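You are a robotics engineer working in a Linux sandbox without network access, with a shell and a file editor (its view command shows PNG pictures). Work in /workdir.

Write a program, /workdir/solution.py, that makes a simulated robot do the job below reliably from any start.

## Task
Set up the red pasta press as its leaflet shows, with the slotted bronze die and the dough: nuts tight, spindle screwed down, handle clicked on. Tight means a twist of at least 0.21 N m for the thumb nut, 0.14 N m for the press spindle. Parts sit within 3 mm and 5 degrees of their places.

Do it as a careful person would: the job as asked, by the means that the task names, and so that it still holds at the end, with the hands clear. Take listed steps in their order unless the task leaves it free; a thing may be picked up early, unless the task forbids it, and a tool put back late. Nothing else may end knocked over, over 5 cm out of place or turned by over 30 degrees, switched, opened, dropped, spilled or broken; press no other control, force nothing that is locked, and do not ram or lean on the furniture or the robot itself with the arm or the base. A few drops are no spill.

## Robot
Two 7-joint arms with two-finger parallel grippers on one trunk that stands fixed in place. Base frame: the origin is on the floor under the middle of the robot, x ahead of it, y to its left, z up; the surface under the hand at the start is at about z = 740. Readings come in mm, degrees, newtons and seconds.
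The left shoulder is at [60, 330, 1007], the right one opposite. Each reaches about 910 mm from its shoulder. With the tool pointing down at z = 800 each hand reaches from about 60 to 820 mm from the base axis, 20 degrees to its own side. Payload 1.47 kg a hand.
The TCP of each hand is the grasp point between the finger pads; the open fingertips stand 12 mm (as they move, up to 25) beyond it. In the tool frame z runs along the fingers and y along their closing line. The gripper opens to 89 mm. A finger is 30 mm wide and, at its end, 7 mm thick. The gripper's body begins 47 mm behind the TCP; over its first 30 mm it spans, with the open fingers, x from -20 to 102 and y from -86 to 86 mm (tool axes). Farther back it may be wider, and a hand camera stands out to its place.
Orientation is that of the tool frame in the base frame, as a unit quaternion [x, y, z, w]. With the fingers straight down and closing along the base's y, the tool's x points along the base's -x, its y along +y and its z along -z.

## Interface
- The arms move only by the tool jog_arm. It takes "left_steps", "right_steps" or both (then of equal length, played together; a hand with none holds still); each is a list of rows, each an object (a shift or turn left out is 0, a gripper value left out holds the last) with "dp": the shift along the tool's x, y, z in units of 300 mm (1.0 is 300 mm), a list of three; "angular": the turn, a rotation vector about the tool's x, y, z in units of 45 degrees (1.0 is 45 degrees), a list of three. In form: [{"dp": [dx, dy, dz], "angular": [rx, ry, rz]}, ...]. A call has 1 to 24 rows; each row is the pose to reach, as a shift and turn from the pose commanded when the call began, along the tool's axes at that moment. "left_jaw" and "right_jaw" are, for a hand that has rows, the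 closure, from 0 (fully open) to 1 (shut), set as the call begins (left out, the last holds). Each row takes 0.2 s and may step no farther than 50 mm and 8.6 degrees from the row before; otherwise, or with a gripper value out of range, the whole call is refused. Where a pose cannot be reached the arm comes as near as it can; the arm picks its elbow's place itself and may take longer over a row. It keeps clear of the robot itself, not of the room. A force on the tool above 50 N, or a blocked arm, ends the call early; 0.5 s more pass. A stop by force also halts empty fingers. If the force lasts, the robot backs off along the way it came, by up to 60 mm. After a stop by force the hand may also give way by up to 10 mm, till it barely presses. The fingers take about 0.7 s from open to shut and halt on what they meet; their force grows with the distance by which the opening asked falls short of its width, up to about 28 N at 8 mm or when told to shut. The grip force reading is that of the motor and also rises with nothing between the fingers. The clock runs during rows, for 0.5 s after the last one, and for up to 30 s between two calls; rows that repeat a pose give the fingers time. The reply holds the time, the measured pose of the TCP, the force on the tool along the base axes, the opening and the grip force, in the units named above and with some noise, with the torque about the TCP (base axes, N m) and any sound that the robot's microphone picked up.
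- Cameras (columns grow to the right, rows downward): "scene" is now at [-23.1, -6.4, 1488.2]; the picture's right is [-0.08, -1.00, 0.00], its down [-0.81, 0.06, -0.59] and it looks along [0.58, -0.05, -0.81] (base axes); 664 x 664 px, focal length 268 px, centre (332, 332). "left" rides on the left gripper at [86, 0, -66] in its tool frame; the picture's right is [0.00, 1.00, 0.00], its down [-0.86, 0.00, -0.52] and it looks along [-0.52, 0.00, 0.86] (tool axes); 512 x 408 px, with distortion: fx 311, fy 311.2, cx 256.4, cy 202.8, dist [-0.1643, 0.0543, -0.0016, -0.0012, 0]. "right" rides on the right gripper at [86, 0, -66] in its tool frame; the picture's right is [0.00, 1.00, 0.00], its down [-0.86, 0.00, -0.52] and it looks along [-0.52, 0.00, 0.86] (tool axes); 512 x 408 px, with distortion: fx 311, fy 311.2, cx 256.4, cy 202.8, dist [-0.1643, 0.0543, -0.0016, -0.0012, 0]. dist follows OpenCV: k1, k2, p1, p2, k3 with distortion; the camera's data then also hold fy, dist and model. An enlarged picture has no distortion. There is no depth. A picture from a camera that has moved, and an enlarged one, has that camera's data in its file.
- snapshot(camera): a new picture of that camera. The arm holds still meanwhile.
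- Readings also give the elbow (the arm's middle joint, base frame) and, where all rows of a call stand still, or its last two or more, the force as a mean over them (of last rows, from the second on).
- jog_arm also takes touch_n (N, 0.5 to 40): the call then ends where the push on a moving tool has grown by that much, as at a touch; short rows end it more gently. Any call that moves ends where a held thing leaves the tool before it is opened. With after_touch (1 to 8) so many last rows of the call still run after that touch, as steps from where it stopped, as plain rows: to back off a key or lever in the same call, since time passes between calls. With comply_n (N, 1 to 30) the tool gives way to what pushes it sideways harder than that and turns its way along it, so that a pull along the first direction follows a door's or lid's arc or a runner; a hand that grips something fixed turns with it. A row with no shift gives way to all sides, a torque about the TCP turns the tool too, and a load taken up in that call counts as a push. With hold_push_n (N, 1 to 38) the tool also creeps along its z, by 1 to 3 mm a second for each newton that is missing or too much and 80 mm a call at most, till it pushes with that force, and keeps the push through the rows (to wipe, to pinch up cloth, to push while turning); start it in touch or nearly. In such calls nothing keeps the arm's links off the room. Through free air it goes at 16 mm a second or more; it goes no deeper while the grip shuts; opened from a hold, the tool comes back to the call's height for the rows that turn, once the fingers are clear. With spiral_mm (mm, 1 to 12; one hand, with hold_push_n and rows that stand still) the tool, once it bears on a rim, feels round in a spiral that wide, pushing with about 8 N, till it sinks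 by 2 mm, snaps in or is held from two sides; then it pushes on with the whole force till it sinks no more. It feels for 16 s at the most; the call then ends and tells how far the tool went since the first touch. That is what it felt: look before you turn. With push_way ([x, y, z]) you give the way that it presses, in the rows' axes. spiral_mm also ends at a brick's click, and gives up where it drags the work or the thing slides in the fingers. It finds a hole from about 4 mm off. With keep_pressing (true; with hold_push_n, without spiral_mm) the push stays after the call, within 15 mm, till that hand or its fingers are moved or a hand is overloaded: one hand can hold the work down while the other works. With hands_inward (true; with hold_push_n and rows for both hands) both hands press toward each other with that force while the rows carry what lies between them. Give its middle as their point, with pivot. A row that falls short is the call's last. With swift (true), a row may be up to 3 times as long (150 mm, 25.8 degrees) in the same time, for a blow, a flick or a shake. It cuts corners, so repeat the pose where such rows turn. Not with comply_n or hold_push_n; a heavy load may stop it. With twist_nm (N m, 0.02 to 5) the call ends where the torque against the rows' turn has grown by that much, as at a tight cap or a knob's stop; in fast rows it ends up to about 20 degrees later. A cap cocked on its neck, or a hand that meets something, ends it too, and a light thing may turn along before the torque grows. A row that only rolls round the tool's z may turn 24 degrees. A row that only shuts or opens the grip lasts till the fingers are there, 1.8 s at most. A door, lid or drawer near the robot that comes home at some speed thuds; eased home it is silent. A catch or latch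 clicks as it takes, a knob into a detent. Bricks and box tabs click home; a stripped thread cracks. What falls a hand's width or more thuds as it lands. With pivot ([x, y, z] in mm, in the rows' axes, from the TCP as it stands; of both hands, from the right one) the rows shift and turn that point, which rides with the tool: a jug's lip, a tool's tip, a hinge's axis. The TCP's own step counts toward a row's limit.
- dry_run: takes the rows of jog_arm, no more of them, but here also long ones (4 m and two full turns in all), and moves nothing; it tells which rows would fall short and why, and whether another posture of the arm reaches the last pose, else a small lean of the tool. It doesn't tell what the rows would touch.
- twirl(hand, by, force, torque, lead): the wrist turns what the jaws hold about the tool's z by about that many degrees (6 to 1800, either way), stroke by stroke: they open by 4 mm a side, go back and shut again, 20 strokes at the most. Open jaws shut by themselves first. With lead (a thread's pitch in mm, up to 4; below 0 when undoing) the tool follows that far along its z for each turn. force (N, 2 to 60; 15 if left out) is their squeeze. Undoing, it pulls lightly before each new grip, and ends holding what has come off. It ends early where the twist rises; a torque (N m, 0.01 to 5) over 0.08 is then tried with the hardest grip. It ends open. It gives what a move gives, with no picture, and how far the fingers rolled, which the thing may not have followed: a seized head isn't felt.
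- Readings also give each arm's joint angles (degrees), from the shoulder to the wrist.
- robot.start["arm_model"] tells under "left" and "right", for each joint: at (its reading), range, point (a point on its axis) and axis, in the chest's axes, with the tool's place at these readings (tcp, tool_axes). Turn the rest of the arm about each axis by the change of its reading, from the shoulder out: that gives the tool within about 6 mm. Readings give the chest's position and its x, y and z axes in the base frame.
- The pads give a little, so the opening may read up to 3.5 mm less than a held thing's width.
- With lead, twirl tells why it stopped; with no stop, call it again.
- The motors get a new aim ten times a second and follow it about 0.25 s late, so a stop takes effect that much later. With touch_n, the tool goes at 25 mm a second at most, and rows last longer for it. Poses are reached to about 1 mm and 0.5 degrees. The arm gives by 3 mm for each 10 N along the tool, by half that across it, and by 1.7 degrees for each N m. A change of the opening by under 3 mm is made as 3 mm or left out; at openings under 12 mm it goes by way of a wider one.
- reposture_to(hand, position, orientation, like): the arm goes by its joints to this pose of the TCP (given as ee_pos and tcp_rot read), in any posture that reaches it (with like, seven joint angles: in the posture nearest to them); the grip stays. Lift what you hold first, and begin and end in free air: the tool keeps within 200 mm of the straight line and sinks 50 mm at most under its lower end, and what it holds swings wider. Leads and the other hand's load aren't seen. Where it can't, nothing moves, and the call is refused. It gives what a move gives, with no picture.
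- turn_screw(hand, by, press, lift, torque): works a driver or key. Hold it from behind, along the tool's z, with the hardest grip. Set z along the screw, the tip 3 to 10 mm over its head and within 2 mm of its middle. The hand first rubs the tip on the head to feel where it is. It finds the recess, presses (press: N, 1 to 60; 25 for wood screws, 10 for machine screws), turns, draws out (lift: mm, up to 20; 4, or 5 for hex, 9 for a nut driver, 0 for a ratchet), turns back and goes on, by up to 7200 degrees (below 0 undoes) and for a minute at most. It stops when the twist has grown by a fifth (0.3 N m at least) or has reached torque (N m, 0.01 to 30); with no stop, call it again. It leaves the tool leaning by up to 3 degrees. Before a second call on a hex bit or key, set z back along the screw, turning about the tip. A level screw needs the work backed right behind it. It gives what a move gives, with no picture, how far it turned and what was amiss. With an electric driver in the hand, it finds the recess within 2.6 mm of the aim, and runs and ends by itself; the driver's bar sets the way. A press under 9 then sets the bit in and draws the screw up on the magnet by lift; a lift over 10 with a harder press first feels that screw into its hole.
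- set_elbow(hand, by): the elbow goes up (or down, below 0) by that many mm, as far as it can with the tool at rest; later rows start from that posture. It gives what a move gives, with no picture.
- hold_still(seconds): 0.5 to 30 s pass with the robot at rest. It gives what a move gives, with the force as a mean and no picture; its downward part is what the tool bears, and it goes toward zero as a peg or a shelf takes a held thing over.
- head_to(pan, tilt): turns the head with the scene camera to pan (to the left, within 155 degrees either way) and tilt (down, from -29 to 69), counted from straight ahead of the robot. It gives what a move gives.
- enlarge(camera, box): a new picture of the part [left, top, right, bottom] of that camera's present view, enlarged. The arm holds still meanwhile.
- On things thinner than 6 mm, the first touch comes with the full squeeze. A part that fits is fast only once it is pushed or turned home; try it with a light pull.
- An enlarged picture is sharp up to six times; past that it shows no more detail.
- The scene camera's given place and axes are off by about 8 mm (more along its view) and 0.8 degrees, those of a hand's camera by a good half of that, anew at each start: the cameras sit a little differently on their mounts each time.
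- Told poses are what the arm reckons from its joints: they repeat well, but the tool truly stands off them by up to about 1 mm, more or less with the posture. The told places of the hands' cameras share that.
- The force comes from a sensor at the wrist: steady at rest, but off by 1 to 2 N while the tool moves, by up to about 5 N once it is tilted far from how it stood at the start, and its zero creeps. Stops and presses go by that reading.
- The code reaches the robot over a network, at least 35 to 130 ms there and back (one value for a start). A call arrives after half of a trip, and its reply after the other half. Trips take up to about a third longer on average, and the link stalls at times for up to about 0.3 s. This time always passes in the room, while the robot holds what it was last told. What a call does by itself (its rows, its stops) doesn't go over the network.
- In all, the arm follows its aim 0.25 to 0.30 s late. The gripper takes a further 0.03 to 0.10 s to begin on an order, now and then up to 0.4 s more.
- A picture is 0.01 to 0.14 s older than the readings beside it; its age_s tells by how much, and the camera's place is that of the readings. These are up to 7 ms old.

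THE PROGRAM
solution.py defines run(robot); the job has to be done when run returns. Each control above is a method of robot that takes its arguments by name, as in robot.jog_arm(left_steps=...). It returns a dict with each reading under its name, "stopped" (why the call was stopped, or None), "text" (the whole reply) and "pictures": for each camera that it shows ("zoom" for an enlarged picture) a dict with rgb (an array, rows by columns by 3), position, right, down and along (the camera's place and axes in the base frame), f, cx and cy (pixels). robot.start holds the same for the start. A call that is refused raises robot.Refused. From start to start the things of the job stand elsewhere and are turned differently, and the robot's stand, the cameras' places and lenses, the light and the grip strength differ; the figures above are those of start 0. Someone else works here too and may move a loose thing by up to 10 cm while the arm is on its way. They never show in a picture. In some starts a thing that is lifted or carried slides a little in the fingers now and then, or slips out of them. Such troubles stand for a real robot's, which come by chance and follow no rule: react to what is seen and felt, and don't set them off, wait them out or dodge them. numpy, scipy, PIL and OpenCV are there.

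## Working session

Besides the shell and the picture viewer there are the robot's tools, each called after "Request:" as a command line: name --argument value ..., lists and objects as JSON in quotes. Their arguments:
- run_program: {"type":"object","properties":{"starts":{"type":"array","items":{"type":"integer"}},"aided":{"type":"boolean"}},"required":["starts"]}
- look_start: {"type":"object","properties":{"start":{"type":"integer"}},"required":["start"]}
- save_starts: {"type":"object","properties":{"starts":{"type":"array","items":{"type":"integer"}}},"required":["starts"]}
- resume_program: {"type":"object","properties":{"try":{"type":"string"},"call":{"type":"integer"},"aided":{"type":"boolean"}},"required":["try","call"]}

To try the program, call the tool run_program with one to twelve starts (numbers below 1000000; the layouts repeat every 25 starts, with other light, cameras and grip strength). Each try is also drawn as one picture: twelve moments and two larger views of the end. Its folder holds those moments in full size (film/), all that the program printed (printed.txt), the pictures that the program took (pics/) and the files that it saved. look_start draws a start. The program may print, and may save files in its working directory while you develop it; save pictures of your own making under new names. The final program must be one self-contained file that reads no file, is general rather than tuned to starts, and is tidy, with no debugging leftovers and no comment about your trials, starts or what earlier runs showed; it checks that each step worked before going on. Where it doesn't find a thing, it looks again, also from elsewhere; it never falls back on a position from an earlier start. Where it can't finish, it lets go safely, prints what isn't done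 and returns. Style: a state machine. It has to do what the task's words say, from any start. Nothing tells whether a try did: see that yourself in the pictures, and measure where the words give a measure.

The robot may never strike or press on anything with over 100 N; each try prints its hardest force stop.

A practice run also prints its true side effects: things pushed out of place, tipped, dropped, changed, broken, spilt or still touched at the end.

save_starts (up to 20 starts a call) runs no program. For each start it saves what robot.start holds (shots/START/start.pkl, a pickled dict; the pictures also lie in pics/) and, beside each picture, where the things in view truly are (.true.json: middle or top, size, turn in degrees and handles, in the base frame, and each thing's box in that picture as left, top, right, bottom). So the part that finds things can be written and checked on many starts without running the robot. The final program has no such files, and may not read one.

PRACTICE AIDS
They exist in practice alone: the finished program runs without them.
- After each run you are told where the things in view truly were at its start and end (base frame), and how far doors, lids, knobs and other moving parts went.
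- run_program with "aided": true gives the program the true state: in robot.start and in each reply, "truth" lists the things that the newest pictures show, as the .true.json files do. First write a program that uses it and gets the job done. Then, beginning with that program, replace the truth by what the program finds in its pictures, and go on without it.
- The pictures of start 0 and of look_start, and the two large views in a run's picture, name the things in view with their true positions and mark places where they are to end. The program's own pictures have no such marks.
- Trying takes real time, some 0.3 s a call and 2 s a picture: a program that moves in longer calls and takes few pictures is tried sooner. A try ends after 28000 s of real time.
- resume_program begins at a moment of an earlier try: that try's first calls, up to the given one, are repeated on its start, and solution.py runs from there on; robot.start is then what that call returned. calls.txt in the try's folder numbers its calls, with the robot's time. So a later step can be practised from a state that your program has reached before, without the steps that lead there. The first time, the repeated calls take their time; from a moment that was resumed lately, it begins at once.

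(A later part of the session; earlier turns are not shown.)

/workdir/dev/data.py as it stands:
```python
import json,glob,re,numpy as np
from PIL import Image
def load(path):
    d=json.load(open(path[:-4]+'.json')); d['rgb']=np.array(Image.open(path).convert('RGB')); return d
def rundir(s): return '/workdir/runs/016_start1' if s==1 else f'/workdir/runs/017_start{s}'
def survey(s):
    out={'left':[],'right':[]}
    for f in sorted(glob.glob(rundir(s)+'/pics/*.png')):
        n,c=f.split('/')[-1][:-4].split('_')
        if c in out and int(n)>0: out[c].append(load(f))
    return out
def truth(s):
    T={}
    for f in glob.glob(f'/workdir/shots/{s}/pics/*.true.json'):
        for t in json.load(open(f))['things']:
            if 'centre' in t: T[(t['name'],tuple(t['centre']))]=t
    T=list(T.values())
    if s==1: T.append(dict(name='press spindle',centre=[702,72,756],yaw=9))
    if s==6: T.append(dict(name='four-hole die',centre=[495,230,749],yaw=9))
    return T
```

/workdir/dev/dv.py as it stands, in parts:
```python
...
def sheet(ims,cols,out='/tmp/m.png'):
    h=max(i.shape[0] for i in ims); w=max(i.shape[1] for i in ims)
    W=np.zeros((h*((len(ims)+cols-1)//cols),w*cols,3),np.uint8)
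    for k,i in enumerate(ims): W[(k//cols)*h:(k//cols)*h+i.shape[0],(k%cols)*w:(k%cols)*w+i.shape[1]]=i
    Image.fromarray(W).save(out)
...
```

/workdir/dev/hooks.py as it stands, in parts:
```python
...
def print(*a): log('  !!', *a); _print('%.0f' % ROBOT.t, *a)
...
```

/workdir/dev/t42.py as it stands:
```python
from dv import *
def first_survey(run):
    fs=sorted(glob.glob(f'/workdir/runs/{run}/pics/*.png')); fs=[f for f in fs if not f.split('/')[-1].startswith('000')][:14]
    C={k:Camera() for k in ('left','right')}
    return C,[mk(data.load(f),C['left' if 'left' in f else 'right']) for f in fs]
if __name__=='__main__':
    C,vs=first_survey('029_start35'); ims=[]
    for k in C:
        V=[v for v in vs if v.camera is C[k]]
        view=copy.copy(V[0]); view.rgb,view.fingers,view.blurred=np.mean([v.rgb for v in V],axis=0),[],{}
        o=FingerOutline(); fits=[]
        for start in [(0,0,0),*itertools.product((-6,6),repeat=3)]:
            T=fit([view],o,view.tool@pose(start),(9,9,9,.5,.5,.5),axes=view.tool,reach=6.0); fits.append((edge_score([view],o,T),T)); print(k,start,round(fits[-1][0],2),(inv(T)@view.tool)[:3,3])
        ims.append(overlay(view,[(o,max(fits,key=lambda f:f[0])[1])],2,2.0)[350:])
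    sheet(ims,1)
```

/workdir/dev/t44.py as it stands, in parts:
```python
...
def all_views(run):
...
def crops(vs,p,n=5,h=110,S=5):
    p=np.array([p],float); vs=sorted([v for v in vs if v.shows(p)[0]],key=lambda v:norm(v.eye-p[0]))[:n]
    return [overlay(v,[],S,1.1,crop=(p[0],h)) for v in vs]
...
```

Request:
run_program --starts '[26,28,35,36,37,29]'

```text
start 26: the program ran to its end; ended at 2106 s after 881 calls; force stops 0; side effects: none; picture: runs/031_start26/film.png
truly, at the start (base frame, mm): slotted bronze die middle [620.0, 190.0, 749.0], turned -179.0 degrees; press barrel middle [421.0, 50.0, 777.0], turned -94.0 degrees; pasta dough middle [719.0, 143.0, 765.0], turned 8.0 degrees; press piston middle [407.0, -58.0, 754.0], turned 47.0 degrees; press bridge middle [516.0, 80.0, 747.0], turned 112.0 degrees; thumb nut middle [584.0, -82.0, 773.0], turned 79.0 degrees; thumb nut middle [573.0, -141.0, 773.0], turned 79.0 degrees; press spindle middle [701.0, 72.0, 756.0], turned 9.0 degrees; press handle middle [716.0, -138.0, 781.0], turned -101.0 degrees; four-hole die middle [495.0, 230.0, 749.0], turned -90.0 degrees; smoked duck chunk middle [499.0, 324.0, 762.0], turned 87.0 degrees; smoked duck chunk middle [573.0, 324.0, 762.0], turned 77.0 degrees; smoked duck chunk middle [536.0, 376.0, 762.0], turned -103.0 degrees; smoked duck chunk middle [610.0, 376.0, 762.0], turned 104.0 degrees; narrow walnut board middle [610.0, 350.0, 745.0], turned -90.0 degrees; halved shallot middle [647.0, 324.0, 760.0], turned 90.0 degrees
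truly, at the end (base frame, mm): press barrel middle [641.0, 40.0, 859.0], turned 68.0 degrees; press piston middle [642.0, 40.0, 896.0], turned 67.0 degrees; press bridge middle [640.0, 39.0, 922.0], turned 90.0 degrees; thumb nut middle [640.0, -15.0, 936.0], turned 152.0 degrees; thumb nut middle [640.0, 95.0, 936.0], turned 30.0 degrees; press spindle middle [640.0, 39.0, 948.0], turned 126.0 degrees; press handle middle [640.0, 39.0, 990.0], turned -90.0 degrees; smoked duck chunk middle [536.0, 376.0, 762.0], turned -103.0 degrees; small enamel pan middle [610.0, 550.0, 762.0], turned -90.0 degrees; smoked duck chunk middle [499.0, 323.0, 762.0], turned 88.0 degrees
226 barrel: left the tool (hook)
345 barrel: the fingers met something on the way in
466 barrel: the fingers met something on the way in
1112 second nut: left the tool (hook)
1959 handle: left the tool (hook)
2106 The press is set up.

start 28: the program ran to its end; ended at 2128 s after 958 calls; force stops 0; side effects: none; picture: runs/031_start28/film.png
truly, at the start (base frame, mm): slotted bronze die middle [550.0, 180.0, 749.0], turned -171.0 degrees; press barrel middle [608.0, 278.0, 777.0], turned 163.0 degrees; pasta dough middle [440.0, 63.0, 765.0], turned 92.0 degrees; press piston middle [539.0, 58.0, 754.0], turned -32.0 degrees; press bridge middle [722.0, 113.0, 747.0], turned 77.0 degrees; thumb nut middle [585.0, -40.0, 773.0], turned 90.0 degrees; thumb nut middle [585.0, -100.0, 773.0], turned 90.0 degrees; press spindle middle [550.0, -158.0, 752.0], turned -5.0 degrees; press handle middle [725.0, -70.0, 781.0], turned -90.0 degrees; four-hole die middle [495.0, 280.0, 749.0], turned -90.0 degrees; smoked duck chunk middle [499.0, 374.0, 762.0], turned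 87.0 degrees
truly, at the end (base frame, mm): press barrel middle [640.0, 89.0, 859.0], turned 123.0 degrees; press piston middle [641.0, 89.0, 896.0], turned -13.0 degrees; press bridge middle [641.0, 90.0, 922.0], turned 90.0 degrees; thumb nut middle [640.0, 145.0, 936.0], turned 52.0 degrees; thumb nut middle [640.0, 35.0, 936.0], turned 42.0 degrees; press spindle middle [641.0, 90.0, 948.0], turned 141.0 degrees; press handle middle [641.0, 90.0, 990.0], turned 90.0 degrees; smoked duck chunk middle [536.0, 426.0, 762.0], turned -103.0 degrees; smoked duck chunk middle [499.0, 374.0, 762.0], turned 87.0 degrees; small enamel pan middle [610.0, 600.0, 762.0], turned -90.0 degrees; smoked duck chunk middle [610.0, 426.0, 762.0], turned 104.0 degrees; smoked duck chunk middle [573.0, 374.0, 762.0], turned 77.0 degrees
142 barrel: it is not where it was
302 dough: it has slipped out of the fingers
411 dough: stopped in row 4 (left hand): the held thing left the tool; the commanded pose is now the measured one
975 second nut: left the tool (hook)
1224 second nut: it has shifted in the fingers
1869 handle: left the tool (hook)
2128 The press is set up.

start 35: the program ran to its end; ended at 644 s after 271 calls; force stops 0; side effects: none; picture: runs/031_start35/film.png
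truly, at the start (base frame, mm): slotted bronze die middle [572.0, 182.0, 749.0], turned 131.0 degrees; press barrel middle [681.0, 173.0, 777.0], turned 74.0 degrees; pasta dough middle [416.0, 158.0, 765.0], turned -87.0 degrees; press piston middle [355.0, -76.0, 754.0], turned 79.0 degrees; press bridge middle [454.0, 3.0, 747.0], turned -55.0 degrees; thumb nut middle [535.0, -114.0, 773.0], turned 93.0 degrees; thumb nut middle [538.0, -174.0, 773.0], turned 93.0 degrees; press spindle middle [547.0, 27.0, 752.0], turned -173.0 degrees; press handle middle [677.0, -137.0, 781.0], turned -87.0 degrees; four-hole die middle [495.0, 230.0, 749.0], turned -90.0 degrees; smoked duck chunk middle [499.0, 324.0, 762.0], turned 87.0 degrees; smoked duck chunk middle [573.0, 324.0, 762.0], turned 77.0 degrees; smoked duck chunk middle [536.0, 376.0, 762.0], turned -103.0 degrees; smoked duck chunk middle [610.0, 376.0, 762.0], turned 104.0 degrees; halved shallot middle [647.0, 324.0, 760.0], turned 90.0 degrees; narrow walnut board middle [610.0, 350.0, 745.0], turned -90.0 degrees
truly, at the end (base frame, mm): press barrel middle [641.0, 41.0, 859.0], turned 62.0 degrees; pasta dough middle [641.0, 40.0, 857.0], turned -85.0 degrees; press piston middle [650.0, 41.0, 896.0], turned 98.0 degrees; press bridge middle [454.0, 3.0, 747.0], turned -55.0 degrees; thumb nut middle [535.0, -114.0, 773.0], turned 93.0 degrees; thumb nut middle [538.0, -174.0, 773.0], turned 93.0 degrees; press spindle middle [547.0, 27.0, 752.0], turned -173.0 degrees; press handle middle [677.0, -137.0, 781.0], turned -87.0 degrees; smoked duck chunk middle [536.0, 376.0, 762.0], turned -103.0 degrees; small enamel pan middle [610.0, 550.0, 762.0], turned -90.0 degrees; smoked duck chunk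 middle [499.0, 324.0, 762.0], turned 87.0 degrees
153 barrel: it is not where it was
344 piston: left the tool (hook)
405 piston: no hand can get at it
536 piston: it is not where it was
637 piston: it is not where it was
644 Not done: piston, bridge, first nut, second nut, spindle, handle

start 36: the program ran to its end; ended at 1969 s after 837 calls; force stops 0; side effects: none; picture: runs/031_start36/film.png
truly, at the start (base frame, mm): slotted bronze die middle [619.0, 223.0, 749.0], turned -134.0 degrees; press barrel middle [558.0, 129.0, 777.0], turned 112.0 degrees; pasta dough middle [505.0, -177.0, 765.0], turned 13.0 degrees; press piston middle [378.0, -114.0, 754.0], turned 107.0 degrees; press bridge middle [483.0, 58.0, 747.0], turned 87.0 degrees; thumb nut middle [582.0, -91.0, 773.0], turned 94.0 degrees; thumb nut middle [586.0, -151.0, 773.0], turned 94.0 degrees; press spindle middle [386.0, 26.0, 752.0], turned 98.0 degrees; press handle middle [723.0, -111.0, 781.0], turned -86.0 degrees; four-hole die middle [495.0, 230.0, 749.0], turned -90.0 degrees; smoked duck chunk middle [499.0, 324.0, 762.0], turned 87.0 degrees; smoked duck chunk middle [573.0, 324.0, 762.0], turned 77.0 degrees; smoked duck chunk middle [536.0, 376.0, 762.0], turned -103.0 degrees; smoked duck chunk middle [610.0, 376.0, 762.0], turned 104.0 degrees; halved shallot middle [647.0, 324.0, 760.0], turned 90.0 degrees; narrow walnut board middle [610.0, 350.0, 745.0], turned -90.0 degrees
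truly, at the end (base frame, mm): press barrel middle [641.0, 40.0, 859.0], turned 128.0 degrees; press piston middle [641.0, 39.0, 896.0], turned 132.0 degrees; press bridge middle [640.0, 40.0, 922.0], turned 90.0 degrees; thumb nut middle [640.0, 95.0, 936.0], turned 30.0 degrees; thumb nut middle [640.0, -15.0, 936.0], turned 4.0 degrees; press spindle middle [640.0, 40.0, 948.0], turned 169.0 degrees; press handle middle [640.0, 40.0, 990.0], turned -91.0 degrees; smoked duck chunk middle [536.0, 376.0, 762.0], turned -103.0 degrees; small enamel pan middle [610.0, 550.0, 762.0], turned -90.0 degrees; smoked duck chunk middle [499.0, 324.0, 762.0], turned 87.0 degrees
129 die: the fingers did not shut on it
348 dough: it has slipped out of the fingers
498 dough: it does not seem to sit right
615 piston: left the tool (hook)
822 first nut: stopped in row 7 (left hand): the held thing left the tool; the commanded pose is now the measured one
1294 second nut: left the tool (hook)
1969 The press is set up.

start 37: the program ran to its end; ended at 1312 s after 495 calls; force stops 0; side effects: none; picture: runs/031_start37/film.png
truly, at the start (base frame, mm): slotted bronze die middle [619.0, 251.0, 749.0], turned -170.0 degrees; press barrel middle [705.0, 241.0, 777.0], turned 29.0 degrees; pasta dough middle [537.0, 84.0, 765.0], turned 56.0 degrees; press piston middle [416.0, -25.0, 754.0], turned -179.0 degrees; press bridge middle [493.0, -65.0, 747.0], turned -87.0 degrees; thumb nut middle [558.0, -102.0, 773.0], turned 97.0 degrees; thumb nut middle [566.0, -162.0, 773.0], turned 97.0 degrees; press spindle middle [560.0, 160.0, 752.0], turned -80.0 degrees; press handle middle [701.0, -115.0, 781.0], turned -83.0 degrees; four-hole die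 middle [495.0, 230.0, 749.0], turned -90.0 degrees; smoked duck chunk middle [499.0, 324.0, 762.0], turned 87.0 degrees; smoked duck chunk middle [573.0, 324.0, 762.0], turned 77.0 degrees; smoked duck chunk middle [536.0, 376.0, 762.0], turned -103.0 degrees
truly, at the end (base frame, mm): press barrel middle [641.0, 40.0, 859.0], turned 51.0 degrees; press piston middle [642.0, 40.0, 896.0], turned -159.0 degrees; press bridge middle [639.0, 39.0, 922.0], turned -90.0 degrees; thumb nut middle [544.0, -70.0, 747.0], turned -167.0 degrees; thumb nut middle [445.0, 3.0, 747.0], turned 122.0 degrees; press spindle middle [560.0, 160.0, 752.0], turned -80.0 degrees; press handle middle [701.0, -115.0, 781.0], turned -83.0 degrees; smoked duck chunk middle [536.0, 376.0, 762.0], turned -103.0 degrees; small enamel pan middle [610.0, 550.0, 762.0], turned -90.0 degrees; smoked duck chunk middle [499.0, 324.0, 762.0], turned 87.0 degrees
157 barrel: left the tool (hook)
425 first nut: left the tool (hook)
1312 Not done: first nut, second nut, spindle, handle

start 29: the program ran to its end; ended at 1925 s after 905 calls; force stops 0; side effects: none; picture: runs/031_start29/film.png
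truly, at the start (base frame, mm): slotted bronze die middle [678.0, 184.0, 749.0], turned -78.0 degrees; press barrel middle [754.0, 184.0, 777.0], turned -94.0 degrees; pasta dough middle [571.0, 113.0, 765.0], turned -114.0 degrees; press piston middle [563.0, 18.0, 754.0], turned 116.0 degrees; press bridge middle [500.0, -66.0, 747.0], turned -176.0 degrees; thumb nut middle [604.0, -140.0, 773.0], turned 78.0 degrees; thumb nut middle [591.0, -198.0, 773.0], turned 78.0 degrees; press spindle middle [509.0, -152.0, 752.0], turned 136.0 degrees; press handle middle [734.0, -199.0, 781.0], turned -102.0 degrees
truly, at the end (base frame, mm): press barrel middle [690.0, -11.0, 859.0], turned -169.0 degrees; press piston middle [691.0, -11.0, 896.0], turned 115.0 degrees; press bridge middle [690.0, -10.0, 922.0], turned -90.0 degrees; thumb nut middle [690.0, -65.0, 936.0], turned 84.0 degrees; thumb nut middle [690.0, 45.0, 936.0], turned 120.0 degrees; press spindle middle [690.0, -10.0, 949.0], turned -177.0 degrees; press handle middle [690.0, -10.0, 990.0], turned -90.0 degrees
210 barrel: left the tool (hook)
560 first nut: it is not where it was
1048 second nut: left the tool (hook)
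1762 handle: left the tool (hook)
1925 The press is set up.
```

```bash
cd /workdir/runs; grep -h "tighten" 031_start*/log.txt | cut -c1-260; for s in 35 37; do echo == $s; grep -v "found\|stroke" 031_start$s/log.txt | cut -c1-220 | tail -90; done
```

```text
   tighten 18.0 -0.03 [0.11, 0.07, 0.1, 0.06, 0.03, -0.02, 0.09, 0.21, 0.18, 0.27, 0.28] 
   tighten 13.5 0.01 [0.14, 0.08, 0.1, 0.05, 0.06, 0.14, 0.21, 0.29] heard: thud
   tighten 3.0 -0.06 [0.24] 
   tighten 6.0 0.01 [0.17, 0.25, 0.31] heard: thud
   tighten 4.5 0.01 [0.2, 0.32] heard: thudheard: thud
   tighten 3.0 -0.0 [0.28] heard: thudheard: thud
   tighten 3.0 -0.02 [0.32] 
   tighten 25.5 -0.01 [0.19, 0.17, 0.15, 0.11, 0.12, 0.16, 0.11, 0.08, 0.09, 0.01, 0.06, 0.14, 0.22, 0.27, 0.23, 0.3] 
   tighten 3.0 0.04 [0.23] 
   tighten 16.5 -0.01 [0.13, 0.11, 0.07, 0.12, 0.1, 0.06, 0.01, 0.14, 0.21, 0.33] 
   tighten 12.0 -0.01 [0.12, 0.05, 0.03, 0.06, 0.18, 0.14, 0.27] 
   tighten 3.0 0.0 [0.22] 
== 35
75.9 choose die  [call 37]
   plan die left seat cost 0.0 0.01 1.7 w 50 66 66 [571.0, 183.0, 770.0, 0.0, -0.0, 161.0] [640.0, 41.0, 844.0, 0.0, 0.0, 120.0]
75.9 fetch die  [call 37]
   look 0.41 [-0.36, 0.39, 0.0] [0.0, 0.0, 0.0]
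   grasp 0.31 w 48.7 28.2 [0.3, 0.1, 0.0]
124.6 seat die  [call 46]
   carry 27 35.0
   in hand 0.32 0.32 [0.06, 0.05, -0.0] [0.05, 0.08, -0.0] w 48.7 [0.3, 0.1, -2.7]
   seat (0, 0) [0.02, 0.81]
   touch 0.2 [-0.1, -0.1, 0.5]
147.7 fasten die  [call 60]
147.7 check die  [call 60]
   check 0.34 [0.03, 0.67, 0.0] -0.0
147.7 choose die  [call 62]
   plan barrel left seat cost 0.0 0.02 0.08 w 49 65 65 [680.0, 173.0, 799.0, 0.0, -0.0, 171.0] [640.0, 41.0, 881.0, 0.0, 0.0, 130.0]
147.7 fetch barrel  [call 62]
   look 0.0 [-1.31, -5.87, 0.0] [0.0, -0.0, -0.0]
   rival 0.01 180.0
  !! barrel: it is not where it was
152.8 recover barrel  [call 65]
154.3 survey barrel  [call 66]
  in press 0.01 [-0.67, -0.84, 14.74] [-0.01, -0.0, 1.0]
216.4 make_room barrel  [call 98]
216.4 choose barrel  [call 98]
   plan barrel left seat cost 0.0 0.07 0.08 w 49 65 65 [619.0, 159.0, 799.0, 0.0, -0.0, 141.0] [640.0, 41.0, 881.0, 0.0, 0.0, 130.0]
216.4 fetch barrel  [call 98]
   untwist right [17.4, -19.0, -39.3, 103.9, -12.1, 91.3, -20.1]
   look 0.29 [0.04, 0.7, 0.0] [-0.0, -0.0, 0.01]
   rival 0.08 180.0
   grasp 0.85 w 48.7 28.2 [0.7, -0.5, -0.1]
262.2 seat barrel  [call 108]
   carry 27 10.0
   in hand 0.25 0.25 [0.22, -0.54, -0.0] [-0.07, 0.37, 0.0] w 48.7 [0.1, 0.1, -3.2]
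   seat (0, 0) [0.64, 0.08]
   touch 0.4 [-0.1, 0.3, 0.5]
285.9 fasten barrel  [call 122]
285.9 check barrel  [call 122]
   check 0.3 [0.51, 0.13, 0.0] -0.0
285.9 choose barrel  [call 124]
   plan dough left seat cost 0.0 0.01 0.01 w 39 55 55 [416.0, 159.0, 796.0, -0.0, -0.0, 150.0] [640.0, 41.0, 924.0, 0.0, 0.0, 150.0]
285.9 fetch dough  [call 124]
   look 0.34 [-0.14, 0.3, 0.0] [-0.0, 0.0, -0.0]
   grasp 0.83 w 34.7 2.1 [0.7, 0.1, 0.7]
298.5 seat dough  [call 131]
   carry 23 25.0
   seat (0, 0) [0.09, 0.21]
   touch -0.0 [-0.2, 0.0, -0.2]
322.1 fasten dough  [call 145]
322.1 check dough  [call 145]
   check 0.5 [0.0, 0.0, 0.0] -0.0
322.1 choose dough  [call 147]
   plan piston left seat cost 0.0 0.02 0.01 w 20 36 36 [354.0, -77.0, 783.0, -0.0, 0.0, 131.0] [640.0, 41.0, 925.0, 0.0, 0.0, 150.0]
322.1 fetch piston  [call 147]
   look 0.38 [0.6, 2.03, 0.0] [0.0, 0.0, -0.0]
   rival 0.12 180.0
   grasp 0.93 w 19.5 27.5 [0.4, 0.4, 0.3]
334.6 seat piston  [call 154]
   carry 24 25.0
  DROP piston [627.19, 37.14, 934.1] 0.29
  !! piston: left the tool (hook)
343.9 recover piston  [call 158]
345.2 survey piston  [call 159]
  in press 0.06 [-1.67, 0.12, 6.86] [-0.02, -0.05, 1.0]
405.4 make_room piston  [call 191]
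405.4 choose piston  [call 191]
  !! piston: no hand can get at it
405.4 recover piston  [call 191]
436.7 survey piston  [call 192]
  in press 0.06 [-1.41, 0.61, 5.27] [0.0, -0.03, 1.0]
499.8 make_room piston  [call 224]
499.8 choose piston  [call 224]
   plan piston right put_down cost 2.78 2.32 2.46 w 20 36 36 [328.0, -450.0, 781.0, 17.0, 30.0, 151.0] [347.0, -59.0, 792.0, -26.0, -15.0, 120.0]
499.8 fetch piston  [call 224]
   look 0.02 [-0.89, 2.96, 0.0] [0.0, 0.0, 0.37]
   rival 0.02 123.0
   rival 0.04 123.0
   rival 0.02 90.0
  !! piston: it is not where it was
535.9 recover piston  [call 228]
537.5 survey piston  [call 229]
  in press 0.07 [-2.02, 0.79, 4.68] [0.04, -0.02, 1.0]
603.9 make_room piston  [call 263]
603.9 choose piston  [call 263]
   plan piston left seat cost 1.05 0.2 0.01 w 20 36 36 [640.0, 41.0, 930.0, 1.0, 3.0, 150.0] [640.0, 41.0, 925.0, 0.0, 0.0, 150.0]
603.9 fetch piston  [call 263]
   look 0.03 [5.54, 3.45, 0.0] [-0.0, 0.0, 0.03]
   rival 0.07 180.0
  !! piston: it is not where it was
636.6 give_up piston  [call 268]
  !! Not done: piston, bridge, first nut, second nut, spindle, handle
== 37
   grasp 0.22 w 27.6 27.8 [0.4, 0.6, -0.1]
719.9 put_down first nut  [call 312]
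   carry 4 0.0
   in hand 0.37 0.37 [-0.14, 0.14, 0.0] [0.01, -0.11, 0.0] w 27.6 [0.1, 0.3, -0.7]
733.0 make_room first nut  [call 321]
   plan first nut left put_down cost 0.0 0.0 0.0 w 28 44 44 [444.0, 4.0, 767.0, 0.0, 0.0, 140.0] [444.0, 4.0, 767.0, 0.0, 0.0, 140.0]
733.0 fetch first nut  [call 321]
   look 0.48 [-0.08, 0.09, 0.0] [0.0, 0.0, -0.0]
   rival 0.13 180.0
   grasp 0.23 w 27.6 28.4 [0.1, -0.1, -0.2]
780.2 put_down first nut  [call 331]
   carry 4 0.0
   in hand 0.37 0.37 [-0.26, 0.2, -0.0] [-0.02, -0.14, -0.0] w 27.6 [0.2, 0.3, -0.6]
793.5 make_room first nut  [call 340]
   plan first nut left put_down cost 0.0 0.0 0.0 w 28 44 44 [444.0, 4.0, 767.0, 0.0, 0.0, 140.0] [444.0, 4.0, 767.0, 0.0, 0.0, 140.0]
793.5 fetch first nut  [call 340]
   look 0.48 [0.08, -0.14, 0.0] [0.0, 0.0, 0.0]
   rival 0.14 180.0
   grasp 0.75 w 27.6 27.9 [0.5, 0.2, -0.3]
840.3 put_down first nut  [call 350]
   carry 4 0.0
   in hand 0.39 0.39 [-0.63, -0.17, 0.0] [0.03, 0.04, 0.0] w 27.6 [0.2, -0.1, -0.8]
853.4 make_room first nut  [call 359]
   plan first nut left put_down cost 0.0 0.0 0.0 w 28 44 44 [444.0, 4.0, 767.0, 0.0, 0.0, 140.0] [444.0, 4.0, 767.0, 0.0, 0.0, 140.0]
853.4 fetch first nut  [call 359]
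   look 0.48 [0.73, -1.53, 0.0] [0.0, 0.0, -0.0]
   rival 0.14 180.0
   grasp 0.67 w 27.6 27.9 [0.1, 0.2, 0.1]
899.1 put_down first nut  [call 369]
   carry 4 0.0
   in hand 0.37 0.37 [0.1, 0.21, 0.0] [-0.02, -0.02, 0.0] w 27.6 [0.1, 0.1, -0.8]
912.5 make_room first nut  [call 378]
   plan first nut left put_down cost 0.0 0.0 0.0 w 28 44 44 [444.0, 4.0, 767.0, 0.0, 0.0, 140.0] [444.0, 4.0, 767.0, 0.0, 0.0, 140.0]
912.5 fetch first nut  [call 378]
   look 0.48 [0.2, 0.19, 0.0] [0.0, 0.0, -0.0]
   rival 0.13 180.0
   grasp 0.44 w 27.6 28.0 [0.0, 0.4, -0.2]
959.7 put_down first nut  [call 388]
   carry 4 0.0
   in hand 0.38 0.38 [-0.26, -0.07, 0.0] [-0.03, -0.04, -0.0] w 27.6 [0.1, 0.2, -0.6]
973.1 make_room first nut  [call 397]
   plan first nut left put_down cost 0.0 0.0 0.0 w 28 44 44 [444.0, 4.0, 767.0, 0.0, 0.0, 140.0] [444.0, 4.0, 767.0, 0.0, 0.0, 140.0]
973.1 fetch first nut  [call 397]
   look 0.48 [0.97, -0.8, 0.0] [0.0, 0.0, -0.0]
   rival 0.14 180.0
   grasp 0.92 w 27.6 27.2 [0.3, 0.1, 0.0]
1020.2 put_down first nut  [call 407]
   carry 4 0.0
   in hand 0.37 0.37 [-0.96, -0.55, -0.0] [0.01, -0.45, -0.0] w 27.6 [0.2, 0.2, -0.5]
1033.3 make_room first nut  [call 416]
   plan first nut left put_down cost 0.0 0.0 0.0 w 28 44 44 [444.0, 4.0, 767.0, 0.0, 0.0, 140.0] [444.0, 4.0, 767.0, 0.0, 0.0, 140.0]
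1033.3 fetch first nut  [call 416]
   look 0.48 [0.94, -0.21, 0.0] [0.0, 0.0, -0.0]
   rival 0.14 180.0
   grasp 0.85 w 27.6 28.3 [0.2, 0.2, -0.1]
1083.3 put_down first nut  [call 426]
   carry 4 0.0
   in hand 0.38 0.38 [-0.33, 0.04, 0.0] [0.01, -0.11, -0.0] w 27.6 [0.5, 0.1, -0.6]
1096.2 make_room first nut  [call 435]
   plan first nut left put_down cost 0.0 0.0 0.0 w 28 44 44 [444.0, 4.0, 767.0, 0.0, 0.0, 140.0] [444.0, 4.0, 767.0, 0.0, 0.0, 140.0]
1096.2 fetch first nut  [call 435]
   look 0.48 [0.23, -0.75, 0.0] [0.0, 0.0, 0.0]
   rival 0.14 180.0
   grasp 0.15 w 27.6 27.8 [0.1, 0.2, 0.2]
1144.7 put_down first nut  [call 445]
   carry 4 0.0
   in hand 0.37 0.37 [-0.18, -0.08, 0.0] [-0.02, -0.04, 0.0] w 27.6 [0.2, 0.2, -0.5]
1158.0 make_room first nut  [call 454]
   plan first nut left put_down cost 0.0 0.0 0.0 w 28 44 44 [444.0, 4.0, 767.0, 0.0, 0.0, 140.0] [444.0, 4.0, 767.0, 0.0, 0.0, 140.0]
1158.0 fetch first nut  [call 454]
   look 0.48 [-0.29, 0.14, 0.0] [0.0, 0.0, -0.0]
   rival 0.13 180.0
   grasp 0.5 w 27.6 27.7 [0.5, 0.0, 0.0]
1205.3 put_down first nut  [call 464]
   carry 4 0.0
   in hand 0.37 0.37 [-0.52, -0.14, 0.0] [0.01, -0.08, -0.0] w 27.6 [0.3, 0.3, -0.7]
1218.4 make_room first nut  [call 473]
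   plan first nut left put_down cost 0.0 0.0 0.0 w 28 44 44 [444.0, 4.0, 767.0, 0.0, 0.0, 140.0] [444.0, 4.0, 767.0, 0.0, 0.0, 140.0]
1218.4 fetch first nut  [call 473]
   look 0.48 [0.31, -1.06, 0.0] [0.0, 0.0, 0.0]
   rival 0.14 180.0
   grasp 1.15 w 27.2 28.1 [0.1, 0.7, 2.5]
1266.7 put_down first nut  [call 483]
   carry 4 0.0
   in hand 0.37 0.37 [-0.01, -0.7, 0.0] [0.03, -0.08, 0.0] w 27.2 [0.4, 0.1, -0.6]
1279.8 make_room first nut  [call 492]
   plan first nut left put_down cost 0.0 0.0 0.0 w 28 44 44 [444.0, 4.0, 767.0, 0.0, 0.0, 140.0] [444.0, 4.0, 767.0, 0.0, 0.0, 140.0]
1279.8 fetch first nut  [call 492]
1279.8 give_up first nut  [call 492]
  !! Not done: first nut, second nut, spindle, handle
```

```bash
cd /workdir/runs; grep -v "stroke" 031_start37/log.txt | cut -c1-220 | awk '/DROP first nut/{p=1} p{print; n++} n>60{exit}'; echo; grep -v "stroke" 031_start35/log.txt | cut -c1-220 | awk '/DROP/{p=1} p{print}' | grep -i "piston\|in press"
```

```text
  DROP first nut [580.97, -46.16, 977.2] 0.25
  !! first nut: left the tool (hook)
424.7 recover first nut  [call 212]
426.0 survey first nut  [call 213]
  in press 0.0 [0.29, 4.22, 7.38] [-0.02, -0.04, 1.0]
  found block 0.27 [631.65, -123.44, 753.0] [-0.0, 0.0, 1.0] 0.27 [0.27, 0.16, 0.16]
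  found spare die 0.32 [494.71, 229.96, 749.0] [0.0, -0.0, 1.0] 0.32 [0.32]
  found handle 0.22 [701.5, -114.92, 780.7] [-0.0, -0.0, 1.0] 0.22 [0.13, 0.22]
  found first nut 0.26 [565.75, -162.0, 773.5] [0.0, -0.0, 1.0] 0.26 [0.04, 0.26, 0.1]
  found second nut 0.13 [544.02, -69.11, 747.5] [0.0, 0.0, 1.0] 0.13 [0.07, 0.1, 0.07, 0.03]
  found spindle 0.14 [560.28, 161.64, 751.7] [-0.99, -0.02, 0.16] 0.14 [0.02, 0.06, 0.06, 0.14, 0.05, 0.05]
485.5 make_room first nut  [call 245]
   plan first nut right put_down cost 0.0 0.01 0.0 w 28 44 44 [566.0, -162.0, 793.0, 0.0, 0.0, 201.0] [444.0, 4.0, 767.0, -0.0, 0.0, 220.0]
485.5 fetch first nut  [call 245]
   look 0.45 [0.13, 0.17, -0.0] [-0.0, 0.0, 0.0]
   rival 0.14 180.0
   grasp 0.49 w 27.2 27.7 [0.0, 0.3, -0.2]
530.4 put_down first nut  [call 253]
   carry 40 60.0
   in hand 0.42 0.42 [-0.36, 0.05, 0.0] [0.01, 0.02, -0.0] w 27.2 [0.0, 0.2, -0.7]
552.3 make_room first nut  [call 264]
   plan first nut left put_down cost 0.0 0.0 0.0 w 28 44 44 [444.0, 4.0, 767.0, 0.0, 0.0, 140.0] [444.0, 4.0, 767.0, 0.0, 0.0, 140.0]
552.3 fetch first nut  [call 264]
   look 0.47 [0.11, 0.9, 0.0] [0.0, 0.0, -0.0]
   rival 0.12 180.0
   grasp 0.23 w 27.6 28.4 [0.5, -0.2, -0.2]
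602.5 put_down first nut  [call 274]
   carry 4 0.0
   in hand 0.36 0.36 [0.63, 0.07, 0.0] [-0.05, -0.13, 0.0] w 27.6 [0.4, -0.1, -0.7]
615.5 make_room first nut  [call 283]
   plan first nut left put_down cost 0.0 0.0 0.0 w 28 44 44 [444.0, 4.0, 767.0, 0.0, 0.0, 140.0] [444.0, 4.0, 767.0, 0.0, 0.0, 140.0]
615.5 fetch first nut  [call 283]
   look 0.48 [0.7, -0.19, 0.0] [0.0, 0.0, -0.0]
   rival 0.14 180.0
   grasp 0.76 w 27.6 27.8 [0.4, 0.2, 0.3]
660.4 put_down first nut  [call 293]
   carry 4 0.0
   in hand 0.37 0.37 [0.01, -0.23, 0.0] [0.01, -0.01, -0.0] w 27.6 [0.4, -0.1, -0.6]
673.5 make_room first nut  [call 302]
   plan first nut left put_down cost 0.0 0.0 0.0 w 28 44 44 [444.0, 4.0, 767.0, 0.0, 0.0, 140.0] [444.0, 4.0, 767.0, 0.0, 0.0, 140.0]
673.5 fetch first nut  [call 302]
   look 0.48 [0.7, 0.27, 0.0] [0.0, 0.0, -0.0]
   rival 0.14 180.0
   grasp 0.22 w 27.6 27.8 [0.4, 0.6, -0.1]
719.9 put_down first nut  [call 312]
   carry 4 0.0
   in hand 0.37 0.37 [-0.14, 0.14, 0.0] [0.01, -0.11, 0.0] w 27.6 [0.1, 0.3, -0.7]
733.0 make_room first nut  [call 321]
   plan first nut left put_down cost 0.0 0.0 0.0 w 28 44 44 [444.0, 4.0, 767.0, 0.0, 0.0, 140.0] [444.0, 4.0, 767.0, 0.0, 0.0, 140.0]
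733.0 fetch first nut  [call 321]
   look 0.48 [-0.08, 0.09, 0.0] [0.0, 0.0, -0.0]
   rival 0.13 180.0
   grasp 0.23 w 27.6 28.4 [0.1, -0.1, -0.2]
780.2 put_down first nut  [call 331]
   carry 4 0.0
   in hand 0.37 0.37 [-0.26, 0.2, -0.0] [-0.02, -0.14, -0.0] w 27.6 [0.2, 0.3, -0.6]
793.5 make_room first nut  [call 340]
   plan first nut left put_down cost 0.0 0.0 0.0 w 28 44 44 [444.0, 4.0, 767.0, 0.0, 0.0, 140.0] [444.0, 4.0, 767.0, 0.0, 0.0, 140.0]
793.5 fetch first nut  [call 340]
   look 0.48 [0.08, -0.14, 0.0] [0.0, 0.0, 0.0]
   rival 0.14 180.0

  DROP piston [627.19, 37.14, 934.1] 0.29
  !! piston: left the tool (hook)
343.9 recover piston  [call 158]
345.2 survey piston  [call 159]
  in press 0.06 [-1.67, 0.12, 6.86] [-0.02, -0.05, 1.0]
  found piston 0.08 [681.9, -137.66, 793.87] [-0.99, -0.05, 0.13] 0.06 [0.03, 0.03, 0.03, 0.05, 0.05, 0.08]
405.4 make_room piston  [call 191]
405.4 choose piston  [call 191]
  !! piston: no hand can get at it
405.4 recover piston  [call 191]
436.7 survey piston  [call 192]
  in press 0.06 [-1.41, 0.61, 5.27] [0.0, -0.03, 1.0]
  found piston 0.07 [307.94, -438.86, 759.13] [0.87, -0.49, 0.01] 0.05 [0.03, 0.01, 0.02, 0.05, 0.04, 0.07]
499.8 make_room piston  [call 224]
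499.8 choose piston  [call 224]
   plan piston right put_down cost 2.78 2.32 2.46 w 20 36 36 [328.0, -450.0, 781.0, 17.0, 30.0, 151.0] [347.0, -59.0, 792.0, -26.0, -15.0, 120.0]
499.8 fetch piston  [call 224]
  !! piston: it is not where it was
535.9 recover piston  [call 228]
537.5 survey piston  [call 229]
  in press 0.07 [-2.02, 0.79, 4.68] [0.04, -0.02, 1.0]
603.9 make_room piston  [call 263]
603.9 choose piston  [call 263]
   plan piston left seat cost 1.05 0.2 0.01 w 20 36 36 [640.0, 41.0, 930.0, 1.0, 3.0, 150.0] [640.0, 41.0, 925.0, 0.0, 0.0, 150.0]
603.9 fetch piston  [call 263]
  !! piston: it is not where it was
636.6 give_up piston  [call 268]
  !! Not done: piston, bridge, first nut, second nut, spindle, handle
```

View /workdir/runs/031_start35/film.png

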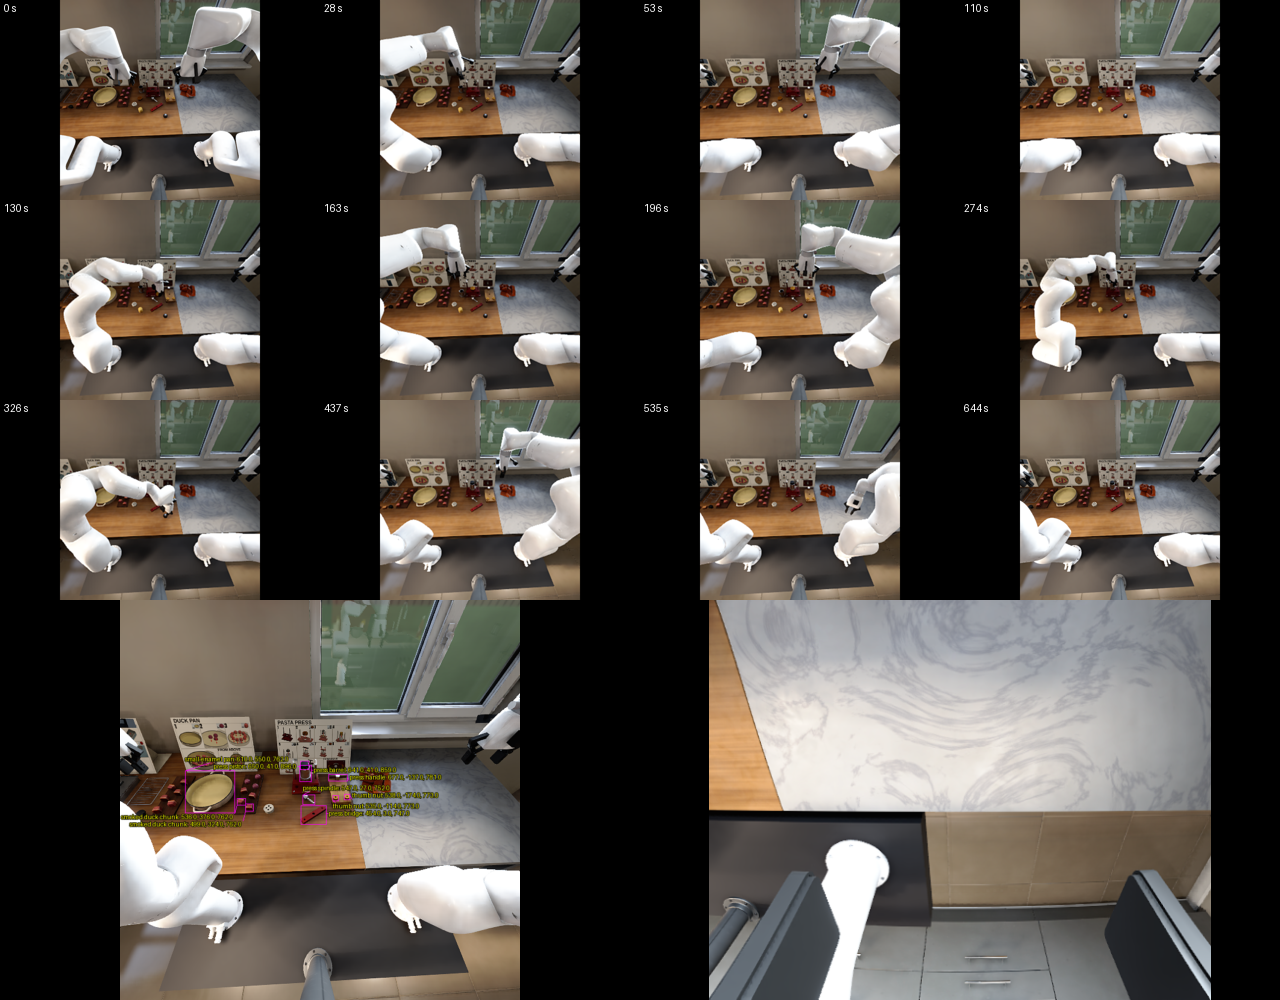

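```bash
cd /workdir/runs/031_start35; ls pics | tail -12; cd /workdir/dev; cat dv.py | head -60; cat t44.py
```

```text
294_right.json
294_right.png
296_right.json
296_right.png
298_right.json
298_right.png
300_right.json
300_right.png
305_left.json
305_left.png
306_zoom.json
306_zoom.png
import glob,sys,time,pickle
sys.path.insert(0,'/workdir/dev')
for f in sorted(glob.glob('/workdir/dev/src/*.py')): exec(compile(open(f).read(),f,'exec'))
import data
from PIL import Image
np.set_printoptions(precision=2, suppress=True, linewidth=200)
MOUNT=np.eye(4); MOUNT[:3,:3]=np.array([[0,1,0],[-.8561,0,-.5168],[-.5168,0,.8561]]).T; MOUNT[:3,3]=(86,0,-66)
def mk(pic,cam,w=88.9,base=None):
    if base is not None: return View(pic,cam,base.tool,w)
    ax=np.array([pic['right'],pic['down'],pic['along']]).T
    return View(pic,cam,pose(pic['position'],Rotation.from_matrix(ax).as_rotvec(degrees=True))@inv(MOUNT),w)
def cam(e):
    c=Camera(); c.shift,c.turn=np.array(e[:3],float),np.array(e[3:],float); return c
def oldcam(e):
    E=MOUNT@pose(e[:3],e[3:])@inv(MOUNT); return cam(np.r_[E[:3,3],turn_of(E)])
def overlay(v,items,S=2,gain=1.3,others=(),crop=None,rot=False):
    im=cv2.resize(np.clip(255*(v.rgb/255.*gain)**.7,0,255).astype(np.uint8),None,fx=S,fy=S,interpolation=cv2.INTER_CUBIC)
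    for sh,T in items:
        t=Trace(v,sh,T,2,list(others))
        if len(t.points):
            for u in (t.uv+.5)*S-.5: cv2.circle(im,(int(round(u[0]*8)),int(round(u[1]*8))),7,(0,255,0),-1,cv2.LINE_AA,3)
    if crop is not None:
        u=(v.project(crop[0])*S).astype(int); h=crop[1]; im=np.pad(im,((h,h),(h,h),(0,0))); u=np.clip(u,0,np.array(im.shape[1::-1])-2*h); im=im[u[1]:u[1]+2*h,u[0]:u[0]+2*h]
    return im[::-1,::-1] if rot else im
def sheet(ims,cols,out='/tmp/m.png'):
    h=max(i.shape[0] for i in ims); w=max(i.shape[1] for i in ims)
    W=np.zeros((h*((len(ims)+cols-1)//cols),w*cols,3),np.uint8)
    for k,i in enumerate(ims): W[(k//cols)*h:(k//cols)*h+i.shape[0],(k%cols)*w:(k%cols)*w+i.shape[1]]=i
    Image.fromarray(W).save(out)
def P(run,n): return data.load(glob.glob(f'/workdir/runs/{run}/pics/{n:03d}_*.png')[0])
def scene(s):
    e,th,pts=pickle.load(open('/workdir/dev/cal.pkl','rb'))[s]; S=data.survey(s); C={k:oldcam(e[k]) for k in S}
    vs=[mk(p,C[k]) for k in S for p in S[k]]; G=np.mgrid[330:760:15,-150:250:15].reshape(2,-1).T; G=np.c_[G,np.full(len(G),740.)]
    for c in C.values(): c.cast=np.median(np.vstack([sample(v.tones(),v.project(G[v.shows(G)])) for v in vs if v.camera is c]),0)
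    return C,vs,[[globals()[n],T] for n,T in th],pts
from t42 import *
def all_views(run):
    C,vs=first_survey(run); T=Table(); 
    for c in C.values(): calibrate_by_fingers(c,[v for v in vs if v.camera is c])
    calibrate_by_features(list(C.values()),vs)
    top = np.mgrid[330:600:15, -120:220:15, TABLE:TABLE + 1].reshape(3, -1).T
    for camera in C.values():
        camera.cast = np.median(np.vstack([sample(view.tones(), view.project(top))[view.shows(top)] for view in vs if view.camera is camera]), axis=0)
    fs=[f for f in sorted(glob.glob(f'/workdir/runs/{run}/pics/*.png'),key=lambda f:int(f.split('/')[-1].split('_')[0])) if not f.split('/')[-1].startswith('000')]
    surveys=[]; cur=[]
    for k,f in enumerate(fs):
        if 'zoom' in f or (k+1<len(fs) and 'zoom' in fs[k+1]): continue
        cur.append(f)
        if len(cur)==14: surveys.append(cur); cur=[]
    return C,[[mk(data.load(f),C['left' if 'left' in f else 'right']) for f in s] for s in surveys]
def crops(vs,p,n=5,h=110,S=5):
    p=np.array([p],float); vs=sorted([v for v in vs if v.shows(p)[0]],key=lambda v:norm(v.eye-p[0]))[:n]
    return [overlay(v,[],S,1.1,crop=(p[0],h)) for v in vs]
if __name__=='__main__':
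    C,S=all_views('029_start27'); print(len(S))
    sheet(crops(S[0],(590,261,755),6,130)+crops(S[2],(371,-43,755),6,130)+crops(S[0],(432,214,754),6,130,2)+crops(S[-1],(465,121,754),6,130,2),6)
```

```bash
cd /workdir/dev; export OMP_NUM_THREADS=1; cat > t50.py <<'E'
from t44 import *
C,S=all_views('031_start35'); print(len(S))
sheet(crops(S[-1],(645,41,897),10,150,4)+[P('031_start35',306)['rgb'][:300,:300]],4)
E
python3 t50.py
```

```text
  fingers 0.43
  fingers 0.4
5
```

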